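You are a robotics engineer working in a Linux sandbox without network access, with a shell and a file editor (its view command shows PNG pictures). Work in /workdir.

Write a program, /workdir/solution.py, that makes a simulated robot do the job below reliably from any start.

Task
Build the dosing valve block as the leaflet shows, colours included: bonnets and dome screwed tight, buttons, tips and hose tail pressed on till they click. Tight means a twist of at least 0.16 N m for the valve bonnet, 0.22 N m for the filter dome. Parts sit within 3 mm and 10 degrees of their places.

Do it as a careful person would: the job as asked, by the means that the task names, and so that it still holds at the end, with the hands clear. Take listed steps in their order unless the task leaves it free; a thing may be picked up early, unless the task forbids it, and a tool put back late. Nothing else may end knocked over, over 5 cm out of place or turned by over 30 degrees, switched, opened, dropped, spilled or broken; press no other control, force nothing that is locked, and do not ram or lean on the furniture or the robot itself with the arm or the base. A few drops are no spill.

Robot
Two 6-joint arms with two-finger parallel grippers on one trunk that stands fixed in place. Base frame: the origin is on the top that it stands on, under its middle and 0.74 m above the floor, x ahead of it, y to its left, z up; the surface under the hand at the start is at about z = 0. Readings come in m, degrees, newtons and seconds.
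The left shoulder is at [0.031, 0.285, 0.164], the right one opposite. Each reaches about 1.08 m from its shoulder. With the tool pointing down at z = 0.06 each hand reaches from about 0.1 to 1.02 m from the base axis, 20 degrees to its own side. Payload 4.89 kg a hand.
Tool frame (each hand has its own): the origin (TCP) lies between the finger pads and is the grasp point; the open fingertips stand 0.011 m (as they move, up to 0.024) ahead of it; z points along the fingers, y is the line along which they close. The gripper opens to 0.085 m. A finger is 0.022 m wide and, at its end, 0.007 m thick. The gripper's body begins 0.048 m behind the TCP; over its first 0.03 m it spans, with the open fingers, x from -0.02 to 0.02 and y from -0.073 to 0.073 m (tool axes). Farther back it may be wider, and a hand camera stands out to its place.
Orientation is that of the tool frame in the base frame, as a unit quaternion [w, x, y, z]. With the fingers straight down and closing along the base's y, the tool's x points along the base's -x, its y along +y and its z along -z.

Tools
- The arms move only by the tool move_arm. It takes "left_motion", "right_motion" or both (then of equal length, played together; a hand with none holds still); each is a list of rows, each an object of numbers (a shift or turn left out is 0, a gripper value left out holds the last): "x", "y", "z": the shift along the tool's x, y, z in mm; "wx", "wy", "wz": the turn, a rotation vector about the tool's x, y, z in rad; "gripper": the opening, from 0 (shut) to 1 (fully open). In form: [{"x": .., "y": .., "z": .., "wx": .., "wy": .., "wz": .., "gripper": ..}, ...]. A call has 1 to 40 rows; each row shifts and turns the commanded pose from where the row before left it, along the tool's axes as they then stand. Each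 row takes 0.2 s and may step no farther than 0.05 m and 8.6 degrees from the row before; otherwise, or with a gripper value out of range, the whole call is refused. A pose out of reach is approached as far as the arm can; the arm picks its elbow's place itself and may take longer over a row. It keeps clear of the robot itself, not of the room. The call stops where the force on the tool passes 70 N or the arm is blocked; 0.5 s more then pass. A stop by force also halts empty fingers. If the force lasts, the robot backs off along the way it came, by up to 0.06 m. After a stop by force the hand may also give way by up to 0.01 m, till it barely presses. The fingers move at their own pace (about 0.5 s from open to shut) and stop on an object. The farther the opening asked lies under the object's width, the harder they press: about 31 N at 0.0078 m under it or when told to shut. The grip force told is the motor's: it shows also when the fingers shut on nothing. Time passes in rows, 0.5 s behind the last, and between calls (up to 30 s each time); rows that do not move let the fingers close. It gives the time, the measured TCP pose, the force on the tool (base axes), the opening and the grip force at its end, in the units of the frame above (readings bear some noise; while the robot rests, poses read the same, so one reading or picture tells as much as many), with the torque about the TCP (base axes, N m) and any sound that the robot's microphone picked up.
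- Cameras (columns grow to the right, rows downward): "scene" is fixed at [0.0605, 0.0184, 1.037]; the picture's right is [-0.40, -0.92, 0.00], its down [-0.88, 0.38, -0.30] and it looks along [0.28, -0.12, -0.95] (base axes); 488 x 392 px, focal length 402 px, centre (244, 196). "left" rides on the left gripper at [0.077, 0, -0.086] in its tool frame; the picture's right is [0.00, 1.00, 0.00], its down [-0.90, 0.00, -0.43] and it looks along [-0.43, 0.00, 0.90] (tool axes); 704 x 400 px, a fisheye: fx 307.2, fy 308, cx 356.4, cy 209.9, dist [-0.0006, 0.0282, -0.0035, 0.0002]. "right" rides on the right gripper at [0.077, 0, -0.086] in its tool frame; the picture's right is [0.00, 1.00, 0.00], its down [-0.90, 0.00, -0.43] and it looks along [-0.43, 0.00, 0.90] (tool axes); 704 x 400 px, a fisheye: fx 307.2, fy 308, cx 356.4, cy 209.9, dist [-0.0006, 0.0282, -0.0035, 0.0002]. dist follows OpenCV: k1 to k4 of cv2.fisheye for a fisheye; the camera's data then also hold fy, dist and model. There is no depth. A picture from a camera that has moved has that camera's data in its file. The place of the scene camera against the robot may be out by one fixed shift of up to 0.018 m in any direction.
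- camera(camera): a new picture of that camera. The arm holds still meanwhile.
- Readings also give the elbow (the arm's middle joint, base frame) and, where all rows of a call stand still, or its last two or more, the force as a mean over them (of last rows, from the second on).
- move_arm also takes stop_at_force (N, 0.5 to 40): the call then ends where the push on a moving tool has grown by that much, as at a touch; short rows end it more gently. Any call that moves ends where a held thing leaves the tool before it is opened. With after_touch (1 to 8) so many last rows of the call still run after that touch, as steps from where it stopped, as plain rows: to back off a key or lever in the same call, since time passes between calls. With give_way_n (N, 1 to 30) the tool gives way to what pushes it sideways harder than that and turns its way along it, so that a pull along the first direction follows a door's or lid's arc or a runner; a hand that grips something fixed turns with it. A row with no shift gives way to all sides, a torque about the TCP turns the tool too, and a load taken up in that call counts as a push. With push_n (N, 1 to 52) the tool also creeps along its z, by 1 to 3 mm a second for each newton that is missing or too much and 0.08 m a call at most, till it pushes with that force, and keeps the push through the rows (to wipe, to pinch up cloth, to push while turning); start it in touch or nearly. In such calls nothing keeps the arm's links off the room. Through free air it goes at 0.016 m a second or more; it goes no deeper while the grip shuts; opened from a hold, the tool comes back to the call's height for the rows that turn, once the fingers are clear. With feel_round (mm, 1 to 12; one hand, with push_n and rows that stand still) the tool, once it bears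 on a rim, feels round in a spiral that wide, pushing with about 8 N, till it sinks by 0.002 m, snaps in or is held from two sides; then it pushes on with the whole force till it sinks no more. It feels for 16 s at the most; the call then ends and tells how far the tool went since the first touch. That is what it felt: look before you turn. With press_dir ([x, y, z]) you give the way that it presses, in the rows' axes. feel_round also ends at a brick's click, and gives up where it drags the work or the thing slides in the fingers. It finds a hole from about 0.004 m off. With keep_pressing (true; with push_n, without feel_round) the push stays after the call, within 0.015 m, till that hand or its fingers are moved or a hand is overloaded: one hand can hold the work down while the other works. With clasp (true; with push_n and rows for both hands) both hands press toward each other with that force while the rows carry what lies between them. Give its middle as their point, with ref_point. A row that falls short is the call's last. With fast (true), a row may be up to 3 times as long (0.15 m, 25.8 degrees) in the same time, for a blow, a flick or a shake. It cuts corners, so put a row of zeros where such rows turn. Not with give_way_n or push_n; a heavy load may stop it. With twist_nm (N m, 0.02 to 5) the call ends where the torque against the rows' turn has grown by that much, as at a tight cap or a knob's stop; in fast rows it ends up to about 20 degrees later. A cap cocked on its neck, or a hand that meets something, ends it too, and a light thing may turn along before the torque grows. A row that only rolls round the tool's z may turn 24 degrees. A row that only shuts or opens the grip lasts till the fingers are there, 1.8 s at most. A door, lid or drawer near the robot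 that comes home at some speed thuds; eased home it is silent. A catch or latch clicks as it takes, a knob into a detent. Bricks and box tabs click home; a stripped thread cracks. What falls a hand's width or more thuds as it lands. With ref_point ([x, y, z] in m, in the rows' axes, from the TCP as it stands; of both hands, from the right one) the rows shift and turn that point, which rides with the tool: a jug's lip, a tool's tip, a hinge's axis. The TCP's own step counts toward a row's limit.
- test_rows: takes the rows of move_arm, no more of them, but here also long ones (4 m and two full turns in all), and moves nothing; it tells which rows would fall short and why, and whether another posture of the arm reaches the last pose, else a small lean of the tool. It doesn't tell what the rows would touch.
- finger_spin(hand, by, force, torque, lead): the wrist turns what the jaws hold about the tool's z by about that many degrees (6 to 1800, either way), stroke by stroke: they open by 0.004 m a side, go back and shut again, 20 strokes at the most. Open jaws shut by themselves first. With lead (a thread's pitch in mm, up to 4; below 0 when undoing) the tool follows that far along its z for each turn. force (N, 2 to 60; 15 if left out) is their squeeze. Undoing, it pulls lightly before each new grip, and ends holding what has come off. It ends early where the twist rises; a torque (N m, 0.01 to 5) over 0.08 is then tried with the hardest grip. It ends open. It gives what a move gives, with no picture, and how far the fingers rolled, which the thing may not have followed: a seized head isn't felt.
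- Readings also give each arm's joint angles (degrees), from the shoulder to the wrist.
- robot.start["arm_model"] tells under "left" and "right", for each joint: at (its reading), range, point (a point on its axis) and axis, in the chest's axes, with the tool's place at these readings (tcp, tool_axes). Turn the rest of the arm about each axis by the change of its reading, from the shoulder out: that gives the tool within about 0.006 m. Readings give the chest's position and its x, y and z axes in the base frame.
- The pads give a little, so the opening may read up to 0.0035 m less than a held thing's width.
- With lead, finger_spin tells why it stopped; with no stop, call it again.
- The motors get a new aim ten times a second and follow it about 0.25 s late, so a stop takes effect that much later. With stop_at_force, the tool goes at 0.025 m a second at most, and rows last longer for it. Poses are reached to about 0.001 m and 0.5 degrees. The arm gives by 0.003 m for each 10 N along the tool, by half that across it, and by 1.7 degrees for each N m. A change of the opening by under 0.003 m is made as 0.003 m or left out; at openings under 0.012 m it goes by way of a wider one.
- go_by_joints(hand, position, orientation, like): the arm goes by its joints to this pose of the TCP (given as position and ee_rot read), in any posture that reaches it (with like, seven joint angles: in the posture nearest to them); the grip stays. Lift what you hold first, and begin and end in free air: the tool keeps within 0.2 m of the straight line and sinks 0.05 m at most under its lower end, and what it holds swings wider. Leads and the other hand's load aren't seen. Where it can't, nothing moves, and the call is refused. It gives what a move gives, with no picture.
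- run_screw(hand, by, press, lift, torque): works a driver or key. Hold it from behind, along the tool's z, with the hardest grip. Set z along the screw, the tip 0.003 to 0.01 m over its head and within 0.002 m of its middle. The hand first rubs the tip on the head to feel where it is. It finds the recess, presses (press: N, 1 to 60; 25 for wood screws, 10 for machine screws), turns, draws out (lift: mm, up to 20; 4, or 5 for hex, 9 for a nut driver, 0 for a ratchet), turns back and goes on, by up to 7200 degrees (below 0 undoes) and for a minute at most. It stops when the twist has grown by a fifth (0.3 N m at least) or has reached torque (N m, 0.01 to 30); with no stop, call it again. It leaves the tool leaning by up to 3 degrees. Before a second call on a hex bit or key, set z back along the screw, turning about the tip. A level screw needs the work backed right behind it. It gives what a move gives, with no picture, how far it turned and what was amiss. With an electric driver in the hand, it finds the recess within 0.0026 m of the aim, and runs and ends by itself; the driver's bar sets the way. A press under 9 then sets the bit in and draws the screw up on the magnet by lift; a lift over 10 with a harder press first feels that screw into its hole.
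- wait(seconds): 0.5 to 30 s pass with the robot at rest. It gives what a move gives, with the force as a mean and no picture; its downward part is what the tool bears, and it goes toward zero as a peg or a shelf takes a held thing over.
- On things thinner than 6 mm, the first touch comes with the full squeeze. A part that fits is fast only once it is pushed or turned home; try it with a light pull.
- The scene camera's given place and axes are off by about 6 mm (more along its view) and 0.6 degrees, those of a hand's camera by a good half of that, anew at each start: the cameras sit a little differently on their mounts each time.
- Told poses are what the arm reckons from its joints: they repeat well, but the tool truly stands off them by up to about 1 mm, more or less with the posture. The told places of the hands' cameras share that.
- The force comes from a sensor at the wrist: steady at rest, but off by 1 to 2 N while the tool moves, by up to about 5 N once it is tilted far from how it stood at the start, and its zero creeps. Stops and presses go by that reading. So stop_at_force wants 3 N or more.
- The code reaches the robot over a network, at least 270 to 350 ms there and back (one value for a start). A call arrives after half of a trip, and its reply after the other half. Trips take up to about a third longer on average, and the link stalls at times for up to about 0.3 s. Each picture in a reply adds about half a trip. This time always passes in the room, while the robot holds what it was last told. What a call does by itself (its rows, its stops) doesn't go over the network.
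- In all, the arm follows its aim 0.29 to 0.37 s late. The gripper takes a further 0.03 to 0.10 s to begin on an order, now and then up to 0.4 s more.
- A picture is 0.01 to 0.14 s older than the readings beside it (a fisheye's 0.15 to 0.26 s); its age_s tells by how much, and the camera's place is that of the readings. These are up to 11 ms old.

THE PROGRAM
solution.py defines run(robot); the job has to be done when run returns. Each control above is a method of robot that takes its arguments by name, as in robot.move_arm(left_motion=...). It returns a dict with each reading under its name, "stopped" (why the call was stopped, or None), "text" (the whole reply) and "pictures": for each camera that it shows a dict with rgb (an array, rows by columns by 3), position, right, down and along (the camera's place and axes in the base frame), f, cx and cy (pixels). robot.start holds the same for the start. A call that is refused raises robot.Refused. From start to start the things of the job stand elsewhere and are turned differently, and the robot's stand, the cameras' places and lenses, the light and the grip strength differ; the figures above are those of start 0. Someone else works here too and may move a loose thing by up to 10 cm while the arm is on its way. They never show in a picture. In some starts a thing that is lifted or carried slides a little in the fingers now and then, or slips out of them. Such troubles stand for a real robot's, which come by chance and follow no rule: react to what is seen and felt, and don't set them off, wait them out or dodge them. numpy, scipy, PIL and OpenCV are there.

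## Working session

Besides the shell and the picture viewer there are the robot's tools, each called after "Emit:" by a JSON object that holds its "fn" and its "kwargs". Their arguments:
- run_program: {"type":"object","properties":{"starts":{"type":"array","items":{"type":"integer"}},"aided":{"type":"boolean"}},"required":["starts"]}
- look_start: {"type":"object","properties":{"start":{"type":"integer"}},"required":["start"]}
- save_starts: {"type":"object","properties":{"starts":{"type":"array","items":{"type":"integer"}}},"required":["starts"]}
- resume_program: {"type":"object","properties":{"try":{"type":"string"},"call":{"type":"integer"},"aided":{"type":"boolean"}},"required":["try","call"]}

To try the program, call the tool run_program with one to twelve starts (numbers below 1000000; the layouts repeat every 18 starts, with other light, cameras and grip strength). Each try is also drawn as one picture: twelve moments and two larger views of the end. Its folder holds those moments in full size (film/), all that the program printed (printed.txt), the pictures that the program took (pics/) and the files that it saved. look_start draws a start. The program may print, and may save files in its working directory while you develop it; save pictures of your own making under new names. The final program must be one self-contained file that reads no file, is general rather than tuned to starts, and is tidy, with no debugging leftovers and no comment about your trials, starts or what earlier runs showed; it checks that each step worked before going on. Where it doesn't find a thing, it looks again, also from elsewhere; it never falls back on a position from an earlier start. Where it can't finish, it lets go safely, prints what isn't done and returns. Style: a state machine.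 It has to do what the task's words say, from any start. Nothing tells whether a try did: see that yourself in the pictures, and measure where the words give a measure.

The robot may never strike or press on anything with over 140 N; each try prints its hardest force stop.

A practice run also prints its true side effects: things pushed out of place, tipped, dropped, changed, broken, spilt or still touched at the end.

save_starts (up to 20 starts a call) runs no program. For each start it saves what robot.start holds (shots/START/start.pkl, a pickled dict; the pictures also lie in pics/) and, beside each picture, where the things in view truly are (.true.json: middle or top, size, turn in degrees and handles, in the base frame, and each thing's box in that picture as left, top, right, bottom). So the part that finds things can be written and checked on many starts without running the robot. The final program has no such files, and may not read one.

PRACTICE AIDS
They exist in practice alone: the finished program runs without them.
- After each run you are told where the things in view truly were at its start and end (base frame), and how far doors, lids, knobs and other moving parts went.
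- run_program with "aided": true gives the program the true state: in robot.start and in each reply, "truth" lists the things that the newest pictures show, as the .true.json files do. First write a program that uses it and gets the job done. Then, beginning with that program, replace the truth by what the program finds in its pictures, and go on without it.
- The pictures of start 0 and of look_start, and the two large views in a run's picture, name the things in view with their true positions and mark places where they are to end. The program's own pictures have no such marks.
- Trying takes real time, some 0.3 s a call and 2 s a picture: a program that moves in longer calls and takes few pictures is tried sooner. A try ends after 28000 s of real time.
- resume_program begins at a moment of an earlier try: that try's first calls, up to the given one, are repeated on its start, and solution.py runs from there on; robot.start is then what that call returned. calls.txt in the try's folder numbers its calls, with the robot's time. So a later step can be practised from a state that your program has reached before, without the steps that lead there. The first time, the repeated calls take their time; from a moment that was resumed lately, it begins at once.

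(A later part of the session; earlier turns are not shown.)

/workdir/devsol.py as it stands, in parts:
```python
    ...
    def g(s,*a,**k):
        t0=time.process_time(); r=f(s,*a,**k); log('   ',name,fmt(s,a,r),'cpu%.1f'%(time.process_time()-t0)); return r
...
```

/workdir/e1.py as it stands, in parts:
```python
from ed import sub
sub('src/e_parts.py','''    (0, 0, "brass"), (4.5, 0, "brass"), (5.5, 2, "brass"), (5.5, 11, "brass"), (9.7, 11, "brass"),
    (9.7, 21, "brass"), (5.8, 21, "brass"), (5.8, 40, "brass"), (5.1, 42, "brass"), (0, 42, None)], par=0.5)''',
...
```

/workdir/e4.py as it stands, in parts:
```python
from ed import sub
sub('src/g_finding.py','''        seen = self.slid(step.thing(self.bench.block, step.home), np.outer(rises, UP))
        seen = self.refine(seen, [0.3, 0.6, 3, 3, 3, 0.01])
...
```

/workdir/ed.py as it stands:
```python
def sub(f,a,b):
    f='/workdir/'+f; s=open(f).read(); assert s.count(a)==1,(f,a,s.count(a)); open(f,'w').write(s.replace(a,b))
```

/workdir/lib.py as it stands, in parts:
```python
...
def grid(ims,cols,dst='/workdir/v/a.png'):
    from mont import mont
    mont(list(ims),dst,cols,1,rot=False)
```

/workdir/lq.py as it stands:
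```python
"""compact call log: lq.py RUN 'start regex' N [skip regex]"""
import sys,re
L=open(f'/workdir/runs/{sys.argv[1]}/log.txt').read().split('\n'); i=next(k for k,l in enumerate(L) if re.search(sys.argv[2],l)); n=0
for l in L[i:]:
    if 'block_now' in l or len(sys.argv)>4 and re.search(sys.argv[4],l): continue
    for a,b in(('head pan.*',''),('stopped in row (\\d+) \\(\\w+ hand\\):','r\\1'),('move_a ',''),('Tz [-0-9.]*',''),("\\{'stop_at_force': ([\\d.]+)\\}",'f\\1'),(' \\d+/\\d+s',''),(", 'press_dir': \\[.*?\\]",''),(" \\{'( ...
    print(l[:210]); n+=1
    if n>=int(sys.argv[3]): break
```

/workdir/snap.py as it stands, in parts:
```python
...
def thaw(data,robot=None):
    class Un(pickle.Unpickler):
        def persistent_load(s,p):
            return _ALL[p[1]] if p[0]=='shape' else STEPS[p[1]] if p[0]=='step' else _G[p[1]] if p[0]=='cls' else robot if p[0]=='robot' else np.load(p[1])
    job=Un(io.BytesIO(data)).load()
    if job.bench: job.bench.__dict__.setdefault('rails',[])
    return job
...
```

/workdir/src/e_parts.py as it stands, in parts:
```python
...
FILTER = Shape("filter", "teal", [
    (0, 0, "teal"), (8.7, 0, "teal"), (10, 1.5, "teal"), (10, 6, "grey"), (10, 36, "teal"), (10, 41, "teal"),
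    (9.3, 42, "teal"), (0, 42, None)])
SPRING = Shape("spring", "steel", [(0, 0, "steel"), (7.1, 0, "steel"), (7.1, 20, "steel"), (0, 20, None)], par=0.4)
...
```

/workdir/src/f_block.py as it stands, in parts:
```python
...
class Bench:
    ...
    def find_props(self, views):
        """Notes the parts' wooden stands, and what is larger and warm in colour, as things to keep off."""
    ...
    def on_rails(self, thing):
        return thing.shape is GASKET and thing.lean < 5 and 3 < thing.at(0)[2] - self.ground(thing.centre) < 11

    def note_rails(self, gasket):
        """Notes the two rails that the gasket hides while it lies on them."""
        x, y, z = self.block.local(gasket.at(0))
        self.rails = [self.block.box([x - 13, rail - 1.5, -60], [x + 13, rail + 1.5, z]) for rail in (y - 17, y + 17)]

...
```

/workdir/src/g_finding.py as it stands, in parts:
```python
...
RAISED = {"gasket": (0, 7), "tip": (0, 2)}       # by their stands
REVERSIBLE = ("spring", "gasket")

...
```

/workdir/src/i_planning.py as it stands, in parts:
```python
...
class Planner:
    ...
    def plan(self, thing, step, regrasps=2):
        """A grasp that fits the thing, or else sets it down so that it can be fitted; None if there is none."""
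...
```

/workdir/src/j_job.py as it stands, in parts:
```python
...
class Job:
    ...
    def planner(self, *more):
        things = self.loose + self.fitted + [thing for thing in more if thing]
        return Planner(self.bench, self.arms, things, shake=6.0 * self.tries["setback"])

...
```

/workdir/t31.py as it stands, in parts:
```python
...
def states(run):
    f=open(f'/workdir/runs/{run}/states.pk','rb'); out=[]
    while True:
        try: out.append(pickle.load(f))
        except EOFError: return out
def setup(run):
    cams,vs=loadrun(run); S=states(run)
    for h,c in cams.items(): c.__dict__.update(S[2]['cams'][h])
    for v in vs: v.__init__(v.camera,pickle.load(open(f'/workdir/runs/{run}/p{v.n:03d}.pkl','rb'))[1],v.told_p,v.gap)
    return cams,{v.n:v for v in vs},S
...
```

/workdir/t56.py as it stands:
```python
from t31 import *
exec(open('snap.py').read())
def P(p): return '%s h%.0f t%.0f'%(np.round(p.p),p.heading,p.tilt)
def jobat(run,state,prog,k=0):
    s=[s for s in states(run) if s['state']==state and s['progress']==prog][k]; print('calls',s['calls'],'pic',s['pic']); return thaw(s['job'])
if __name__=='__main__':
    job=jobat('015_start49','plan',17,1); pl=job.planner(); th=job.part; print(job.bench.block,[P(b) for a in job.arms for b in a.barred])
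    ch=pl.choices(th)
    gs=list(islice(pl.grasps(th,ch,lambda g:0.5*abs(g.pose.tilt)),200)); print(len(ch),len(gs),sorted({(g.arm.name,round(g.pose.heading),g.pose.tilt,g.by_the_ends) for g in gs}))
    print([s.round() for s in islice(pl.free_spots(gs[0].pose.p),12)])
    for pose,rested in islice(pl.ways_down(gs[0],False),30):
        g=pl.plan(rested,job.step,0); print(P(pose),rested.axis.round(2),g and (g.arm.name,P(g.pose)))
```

View /workdir/v/a.png

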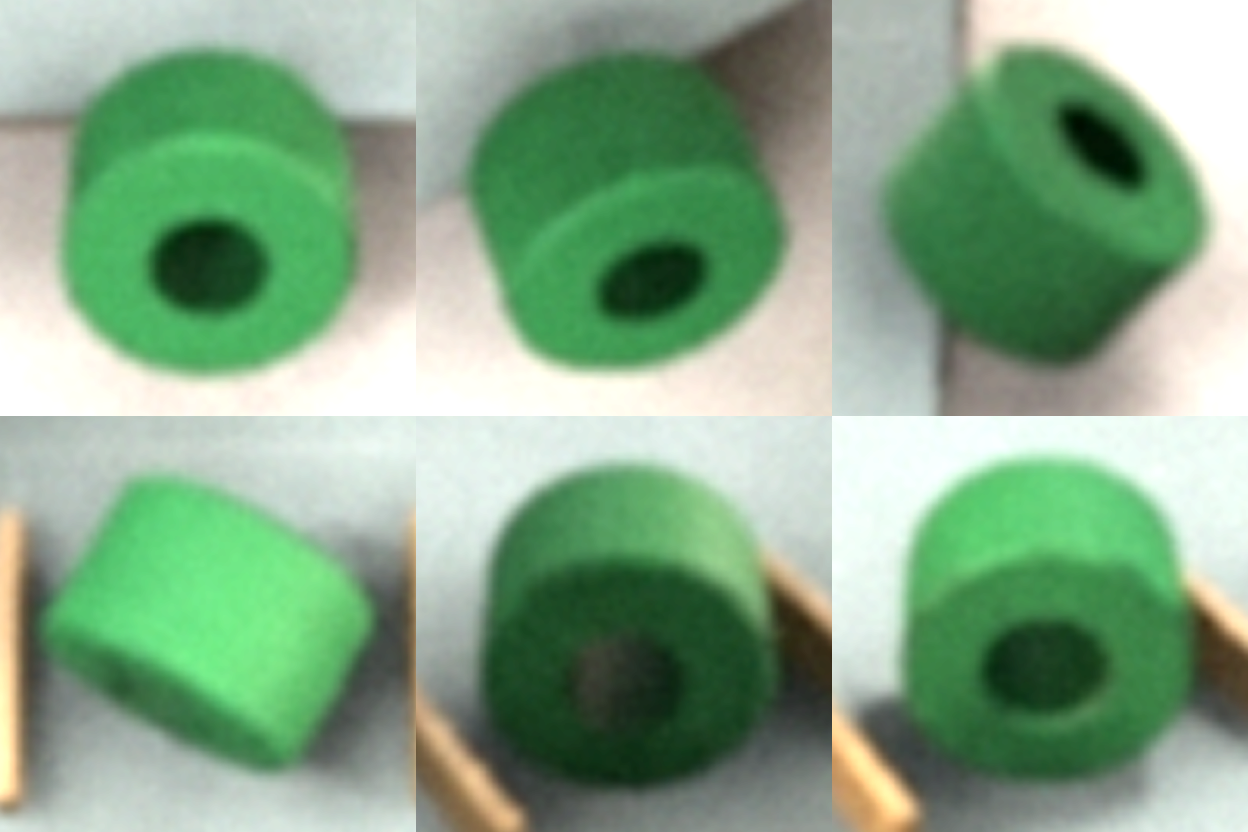

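```bash
cd /workdir; export OMP_NUM_THREADS=1 OPENBLAS_NUM_THREADS=1; python - <<'E'
from ed import sub
sub('src/e_parts.py','''    (0, 0, "teal"), (8.7, 0, "teal"), (10, 1.5, "teal"), (10, 6, "grey"), (10, 36, "teal"), (10, 41, "teal"),
    (9.3, 42, "teal"), (0, 42, None)])''','''    (0, 0, "teal"), (8.9, 0, "teal"), (10, 1.3, "teal"), (10, 6, "grey"), (10, 36, "teal"), (10, 40.7, "teal"),
    (8.9, 42, "teal"), (0, 42, None)])''')
sub('src/g_finding.py','REVERSIBLE = ("spring", "gasket")','REVERSIBLE = ("spring", "gasket", "filter")')
E
cat > t92.py <<'E'
from t56 import *
ims=[]
for run in sorted(r for r in os.listdir('runs') if r[:3] in ('030','026')):
    job=thaw([s for s in states(run) if s['state']=='plan'][0]['job']); b=job.bench; cams,V,S=setup(run); views=[V[n] for n in range(1,13)]
    b.find_props(views); g=job.part.centre
    i,j=int((g[0]-30)/3),int((g[1]+600)/3); sl=np.s_[max(i-20,0):i+20,j-35:j+80]
    m=np.zeros(b.stands.away.shape+(3,),np.uint8); m[...,2]=255*(b.stands.away<0); cv2.circle(m,(j,i),7,(255,100,0))
    ims.append(cv2.resize(m[sl][::-1,::-1],None,fx=3,fy=3,interpolation=cv2.INTER_NEAREST))
    gr=job.planner().plan(job.part,job.step); b.note_rails(job.part); g2=job.planner().plan(job.part,job.step)
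    print(run,b.on_rails(job.part),gr and P(gr.pose),g2 and P(g2.pose))
grid(ims,4)
E
python t92.py
```

```text
026_start59 True [ 239. -161.   41.] h75 t0 [ 239. -161.   41.] h75 t0
026_start60 True [ 271. -161.   41.] h-75 t0 [ 271. -161.   41.] h-75 t0
026_start67 True [ 221. -161.   41.] h-75 t0 [ 221. -161.   41.] h-75 t0
026_start68 True [ 271. -161.   41.] h-75 t0 [ 271. -161.   41.] h-75 t0
026_start70 True [ 271. -161.   41.] h-75 t0 [ 271. -161.   41.] h-75 t0
026_start71 True [238. -61.  41.] h75 t0 [238. -61.  41.] h75 t0
026_start72 True [ 271. -161.   41.] h-75 t0 [ 271. -161.   41.] h-75 t0
026_start73 True [ 271. -111.   41.] h-75 t0 [ 271. -111.   41.] h-75 t0
026_start74 True [ 270. -161.   41.] h-75 t0 [ 270. -161.   41.] h-75 t0
026_start75 True [ 271. -161.   42.] h-75 t0 [ 271. -161.   42.] h-75 t0
026_start81 True [ 271. -161.   41.] h-75 t0 [ 271. -161.   41.] h-75 t0
026_start85 True [ 188. -160.   42.] h75 t0 [ 188. -160.   42.] h75 t0
030_start103 True [ 188. -161.   41.] h75 t0 [ 188. -161.   41.] h75 t0
030_start104 True [ 240. -161.   40.] h75 t0 [ 240. -161.   40.] h75 t0
030_start112 True [271. -61.  41.] h-75 t0 [271. -61.  41.] h-75 t0
030_start113 True [ 271. -161.   41.] h-75 t0 [ 271. -161.   41.] h-75 t0
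030_start115 True [ 221. -161.   42.] h-75 t0 [ 221. -161.   42.] h-75 t0
030_start116 True [221. -61.  42.] h-75 t0 [221. -61.  42.] h-75 t0
030_start118 True [271. -61.  41.] h-75 t0 [271. -61.  41.] h-75 t0
030_start119 True [ 238. -161.   42.] h75 t0 [ 238. -161.   42.] h75 t0
030_start120 True [ 271. -161.   41.] h-75 t0 [ 271. -161.   41.] h-75 t0
030_start121 True [ 221. -160.   42.] h-75 t0 [ 221. -160.   42.] h-75 t0
030_start122 True [ 270. -161.   42.] h-75 t0 [ 270. -161.   42.] h-75 t0
030_start123 True [ 239. -161.   41.] h75 t0 [ 239. -161.   41.] h75 t0
```

View /workdir/v/a.png

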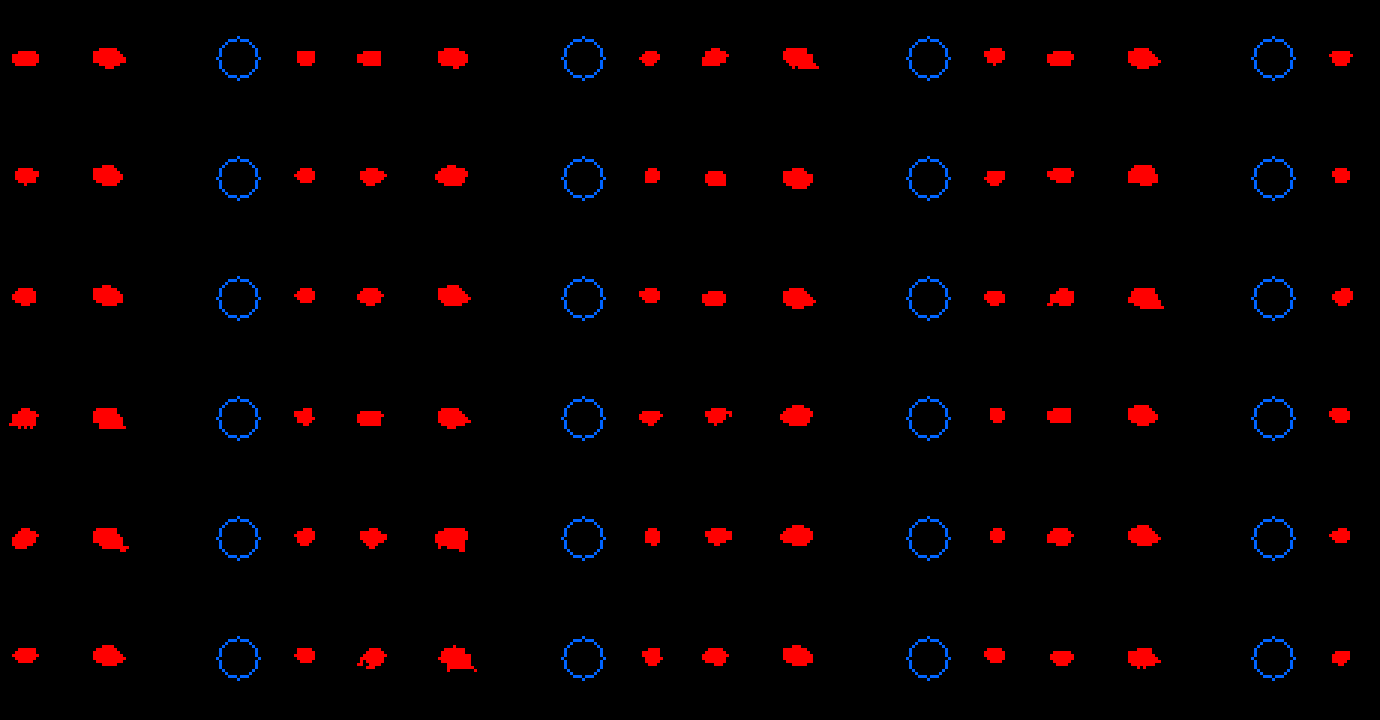

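```bash
cd /workdir; export OMP_NUM_THREADS=1 OPENBLAS_NUM_THREADS=1; python - <<'E'
from t31 import *
print([(s['calls'],s['state']) for s in states('030_start120') if s['progress']==17][:16])
E
```

```text
[(506, 'choose'), (506, 'inspect'), (515, 'plan'), (515, 'approach'), (521, 'pick'), (524, 'carry'), (526, 'aim'), (527, 'set_down'), (531, 'inspect'), (542, 'plan'), (542, 'approach'), (548, 'pick'), (552, 'inspect'), (563, 'plan'), (563, 'approach'), (569, 'pick')]
```

```bash
cd /workdir; echo "RESUME=('030_start120',548)" > cfg.py
```

```text
(no output)
```

Emit:
{"fn": "resume_program", "kwargs": {"try": "030_start120", "call": 548, "aided": true}}

```text
start 120: the program ran to its end; ended at 1552 s after 117 calls; force stops 0; side effects: none; picture: runs/031_start120/film.png
truly, at the start (base frame, m): valve seat middle [0.305, 0.115, 0.016], turned -90.0 degrees; blue valve stem middle [0.534, 0.135, 0.036], turned 159.0 degrees; valve spring middle [0.477, 0.132, 0.019], turned 64.0 degrees; white nozzle middle [0.361, 0.115, 0.027], turned 139.0 degrees; valve seat middle [0.199, -0.315, 0.016], turned 96.0 degrees; red valve stem middle [0.465, -0.305, 0.045], turned -90.0 degrees; valve spring middle [0.465, -0.375, 0.019], turned -90.0 degrees; black nozzle middle [0.385, -0.305, 0.027], turned -90.0 degrees; inlet filter middle [0.33, -0.275, 0.03], turned -58.0 degrees; bowl gasket middle [0.255, -0.165, 0.019], turned -90.0 degrees; valve bonnet middle [0.539, 0.199, 0.02], turned 50.0 degrees; blue valve button middle [0.275, 0.205, 0.017], turned -90.0 degrees; yellow metering tip middle [0.255, 0.045, 0.026], turned -90.0 degrees; valve bonnet middle [0.365, -0.395, 0.035], turned -90.0 degrees; red valve button middle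 [0.275, -0.395, 0.017], turned -90.0 degrees; purple metering tip middle [0.21, -0.281, 0.016], turned 167.0 degrees
truly, at the end (base frame, m): valve seat middle [0.425, -0.185, 0.06], turned -90.0 degrees; blue valve stem middle [0.425, -0.095, 0.079], turned 159.0 degrees; valve spring middle [0.424, -0.186, 0.083], turned 34.0 degrees; white nozzle middle [0.373, -0.095, 0.044], turned 140.0 degrees; valve seat middle [0.425, -0.095, 0.06], turned -113.0 degrees; red valve stem middle [0.424, -0.185, 0.079], turned -90.0 degrees; valve spring middle [0.424, -0.095, 0.083], turned -90.0 degrees; black nozzle middle [0.372, -0.185, 0.044], turned -91.0 degrees; inlet filter middle [0.425, -0.005, 0.074], turned -58.0 degrees; bowl gasket middle [0.425, -0.004, 0.045], turned -14.0 degrees; valve bonnet middle [0.425, -0.185, 0.071], turned -140.0 degrees; blue valve button middle [0.425, -0.095, 0.114], turned -90.0 degrees; yellow metering tip middle [0.373, -0.095, 0.066], turned -91.0 degrees; valve bonnet middle [0.425, -0.095, 0.071], turned -83.0 degrees; red valve button middle [0.424, -0.185, 0.114], turned -90.0 degrees; purple metering tip middle [0.372, -0.185, 0.066], turned -111.0 degrees
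done 18 t1552 cpu27 17:miss 17:miss 17:miss 17:miss 17:shove
```

```bash
cd /workdir; python lq.py 030_start115 '== choose white nozzle' 58 'test_r|camera| pic |g 85|g 84' | cut -c1-160; echo ....;  python lq.py 030_start123 '== choose spring \(right' 30 'test_r|camera| pic |^#' | cut -c1-150; echo ....; python lq.py 030_start116 '== insert spring \(middle' 12 'test_r|camera| pic |g 85|g 84' | cut -c1-150; echo ....; python lq.py 030_start112 '== insert gasket' 20 'test_r|camera| pic |g 85|g 84' | cut -c1-150
```

```text
== choose white nozzle (middle) 
== plan white nozzle (middle) 
 left [310.6 146.7 55.1] h0 t0.0 open 34 > [322.2 -95.2 81.1] h0 t-0.0 
== approach white nozzle (middle) 
#431 l [480.6 499.4 359.7] F [1.2 -0.7 -0.2] g 33.5/0 
#432 l [311.4 145.8 100.8] F [1.2 0.1 0. ] g 33.5/0 
 follow white nozzle [310.7 144.2 26.7] l0.0 h4 s0.01 d[0.1 -2.5 0. ] snug 0.12 
== inspect white nozzle (middle) {'doubt': 1, 'setback': 1}
#436 l [311.5 145.8 100.9] F [0.9 -0.1 -0.2] g 33.5/0 
 examine None 
== choose white nozzle (middle) {'doubt': 1, 'setback': 2}
== search white nozzle (middle) {'doubt': 1, 'setback': 2}
 survey 
 white nozzle [341.7 213.5 20.8] l92.3 h-59 s1.02 
== choose white nozzle (middle) {'doubt': 1, 'setback': 2, 'search': 1}
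== inspect white nozzle (middle) {'doubt': 1, 'setback': 2, 'search': 1}
 examine white nozzle [341.4 213.4 20.9] l92.6 h-58 s1.11 snug 0.50 n3 
== plan white nozzle (middle) {'doubt': 1, 'setback': 2, 'search': 1}
 left [352.9 194.7 34. ] h-58 t50.0 open 34 > [308.6 -91.6 74. ] h-15 t-42.6 
== approach white nozzle (middle) {'doubt': 1, 'setback': 2, 'search': 1}
#463 l [340.4 216. 79.6] F [1.2 -1.1 0.5] g 33.9/0 
#464 l [352.9 194.5 79.7] F [2.1 -0.5 -2.8] g 33.9/0 
 follow white nozzle [341.5 213. 20.9] l92.6 h-58 s1.12 d[0. -0.4 -0. ] snug 0.60 
== pick white nozzle (middle) {'doubt': 1, 'setback': 2, 'search': 1}
#467 l [353.8 194.2 34.4] F [1.7 0.5 -2. ] g 33.9/0 f4.5 
#468 l [353.7 194.2 34.5] F [2.5 0. -1.6] g 20.7/43 
#469 l [353. 194.4 78.9] F [1.3 -0.3 -2.5] g 20.7/43 
== carry white nozzle (middle) {'doubt': 1, 'setback': 2, 'search': 1}
== put_aside white nozzle (middle) {'doubt': 1, 'setback': 3, 'search': 1}
== carry white nozzle (middle) {'doubt': 1, 'setback': 3, 'search': 1}
#471 l [342. 187.1 70.7] F [-0.4 0. 1.8] g 20.3/43 
== aim white nozzle (middle) {'doubt': 1, 'setback': 3, 'search': 1}
 in_hand nozzle d[-0.8 -0. 1.7] turn[0. -4. -0.] s0.58 snug 0.69 
== set_down white nozzle (middle) {'doubt': 1, 'setback': 3, 'search': 1}
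#473 l [342.9 188. 55.2] F [-0.8 -0.1 1.9] g 20.3/43 f4.5 
#474 l [342.9 188.8 50.5] F [0.2 -0.3 2.9] g 20.3/42 f3.5 r7 TOUCH 
#475 l [342.8 188.9 50.5] F [-0.2 -0.4 2.1] g 29.6/0 
#476 l [343.7 188.7 99.9] F [0. 0.4 1. ] g 29.6/0 
== inspect white nozzle (middle) {'doubt': 1, 'setback': 3, 'search': 1}
#478 l [343.7 188.6 99.9] F [0.2 0.1 1.2] g 29.6/0 
 examine white nozzle [355.2 196. 26.7] l0.0 h-99 s1.15 snug 0.49 n2 
== plan white nozzle (middle) {'doubt': 1, 'setback': 3, 'search': 1}
 left [355.2 196. 55.1] h0 t0.0 open 34 > [322.2 -95.2 81.1] h0 t0.0 
== approach white nozzle (middle) {'doubt': 1, 'setback': 3, 'search': 1}
#487 l [353.7 192.8 101. ] F [0.5 -0.1 -0.9] g 33.9/0 
#488 l [355.4 195. 100.3] F [1.7 -0.5 -0.7] g 33.9/0 
 follow white nozzle [354.8 196.2 26.7] l0.0 h-122 s1.32 d[-0.3 0.2 0. ] snug 0.65 
== pick white nozzle (middle) {'doubt': 1, 'setback': 3, 'search': 1}
#491 l [355. 195.9 55.7] F [1.3 0.3 0.2] g 33.9/0 f4.5 
#492 l [354.9 195.8 55.9] F [1.3 0.3 0.9] g 21.5/43 
#493 l [354.5 195.8 101.2] F [0.7 -0.5 -0.4] g 21.5/43 
== carry white nozzle (middle) {'doubt': 1, 'setback': 3, 'search': 1}
#495 l [323.2 -94.8 112.4] F [0.7 0.6 -0.3] g 21.5/43 
== aim white nozzle (middle) {'doubt': 1, 'setback': 3, 'search': 1}
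 in_hand nozzle d[-0.2 -0. 0. ] turn[-0.1 -0.1 -0. ] s0.75 snug 0.58 
== insert white nozzle (middle) {'doubt': 1, 'setback': 3, 'search': 1}
#497 l [322.1 -95.2 94.2] F [1.1 -0.1 -0.1] g 21.5/42 f4.5 
#498 l [322.5 -95.6 73. ] F [1.7 -0.2 0.7] g 21.5/43 f4.5 r12 TOUCH 
....
== choose spring (right) 
== inspect spring (right) 
 examine None 
== choose spring (right)
== search spring (right)
 survey 
 steel spring [506.1 185.6 9.8] l0.0 h-74 s0.35 
== choose spring (right)
== search spring (right)
== inspect spring (right)
 examine steel spring [504.5 157.4 19. ] l69.0 h158 s0.29 snug 0.15 n2 
== choose spring (right)
== search spring (right)
== inspect spring (right)
 examine steel spring [465.1 -374.9 19.1] l2.5 h126 s1.12 snug 0.36 n2 
== plan spring (right)
 right [465.1 -374.8 41.2] h15 t0.0 open 26 > [425.7 -185.2 119.9] h0 t0.9 
== approach spring (right)
 follow steel spring [464.9 -375.1 19.1] l2.5 h126 s1.21 d[-0.2 -0.2 -0. ] snug 0.47 
== pick spring (right)
== carry spring (right)
== aim spring (right)
 in_hand spring d[-0.4 0.1 -0.1] turn[0. 0. 0.] s1.42 snug 0.47 
== insert spring (right)
== check spring (right)
 in_place spring (right) [0. -0.2 0. ] lean 0.8 s0.79 snug 0.47 
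== tick_off spring (right)
== choose dome (left) 
== plan dome (left) 
 left [435. 254.9 62.3] h0 t0.0 open 51 > [425.6 -5. 109.3] h0 t0.0 
....
== insert spring (middle) 
#233 r [376.5 4.5 152.2] F [0.1 0.2 0.7] g 14.9/30 f4.5 
#234 r [376.5 5.7 105.7] F [0.1 0.5 3.3] g 14.9/31 f4.5 
#235 r [376.3 5.6 104.6] F [0. 0.4 0.1] g 21.9/0 
#236 r [375.2 4.3 152.9] F [0.7 0.6 0.4] g 21.9/0 
== check spring (middle)
#238 r [375.2 4.3 152.6] F [0.8 0.3 0.7] g 21.9/0 
 in_place spring (middle) [-0. -0.1 2.5] lean 1.7 s0.72 snug 0.34 
== check spring (middle)
 in_place spring (middle) [0.1 0.5 1.3] lean 2.4 s0.63 snug 0.47 
== tick_off spring (middle)
== choose spring (right) 
....
== insert gasket (left) 
#68 r [425.1 111.9 90.4] F [-0.1 -0.3 -0.1] g 8.3/21 f4.5 
#69 r [424.7 112.3 84.8] F [0.2 0.1 0.6] g 8.3/21 f4.5 r5 TOUCH 
#70 r [425.7 111.8 85.8] F [-0.4 -0.1 0.6] g 8.3/20 
#71 r [425.6 111.8 85.8] F [-0.2 -0.2 1.5] g 8.3/21 
#72 r [425.5 111.8 85.8] F [-1. -1.5 2.8] g 8.3/21 
#73 r [425.9 111.9 84.8] F [-0.6 -1.1 0. ] g 17.7/0 
#74 r [424.9 111.6 133.9] F [-0.6 -0.5 -0.9] g 17.7/0 
== check gasket (left)
#76 r [424.9 111.2 135.6] F [-0.2 -0.3 -0.9] g 17.7/0 
 in_place gasket (left) [0.7 -0.2 9.2] lean 14.2 s1.16 snug 0.67 
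== check gasket (left)
 in_place gasket (left) [0.1 -0. 9.6] lean 13.7 s1.21 snug 0.60 
== tamp gasket (left)
#91 r [413.6 88.7 103.7] F [1. 0. -1.2] g 33.5/0 
#92 r [425.8 94.9 103.1] F [-0.4 -0.5 -0.4] g 33.5/0 
#93 r [425.4 95.5 71.5] F [-0.1 -0.1 0.1] g 33.5/0 f10 
#94 r [424.7 94.7 106.1] F [-0.1 0. -0.4] g 33.5/0 
== check gasket (left)
#96 r [425.6 95.2 106.7] F [0. -0.5 -0.7] g 33.5/0 
```

```bash
cd /workdir; ls; cat cfg.py; wc -l src/*.py; awk 'length>120 {print FILENAME": "FNR}' src/*.py; ls runs | tail -5
```

```text
__pycache__
cfg.py
dev.py
devsol.py
e1.py
e2.py
e3.py
e4.py
e5.py
e6.py
e7.py
ed.py
exp.py
fit0.py
geo.py
good_014.py
lg.py
lib.py
lq.py
mont.py
o1.txt
o2.txt
o52.txt
o53.pk
o58_025_start54.pk
o60.pk
o61.txt
o64a.pk
o64b.pk
o88a.txt
o88b.txt
pf.py
pics
pm.py
r5.py
runs
shots
sm.py
snap.py
solution.py
src
start0
t1.py
t10.py
t11.py
t12.py
t13.py
t14.py
t15.py
t16.py
t17.py
t18.py
t19.py
t2.py
t20.py
t21.py
t22.py
t23.py
t24.py
t25.py
t26.py
t3.py
t30.py
t31.py
t32.py
t33.py
t34.py
t35.py
t36.py
t37.py
t38.py
t39.py
t4.py
t40.py
t41.py
t42.py
t43.py
t44.py
t45.py
t46.py
t47.py
t48.py
t49.py
t5.py
t50.py
t51.py
t52.py
t53.py
t54.py
t55.py
t56.py
t57.py
t58.py
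t59.py
t6.py
t60.py
t61.py
t62.py
t63.py
t64.py
t65.py
t66.py
t7.py
t70.py
t71.py
t72.py
t73.py
t74.py
t75.py
t8.py
t80.py
t81.py
t82.py
t83.py
t84.py
t85.py
t86.py
t87.py
t88.py
t89.py
t9.py
t90.py
t91.py
t92.py
up.py
v
vis0.py
RESUME=('030_start120',548)
   132 src/a_geometry.py
   242 src/b_robot.py
   146 src/c_camera.py
   140 src/d_shapes.py
    49 src/e_parts.py
   282 src/f_block.py
   239 src/g_finding.py
    73 src/h_steps.py
   313 src/i_planning.py
   537 src/j_job.py
  2153 total
030_start120
030_start121
030_start122
030_start123
031_start120
```

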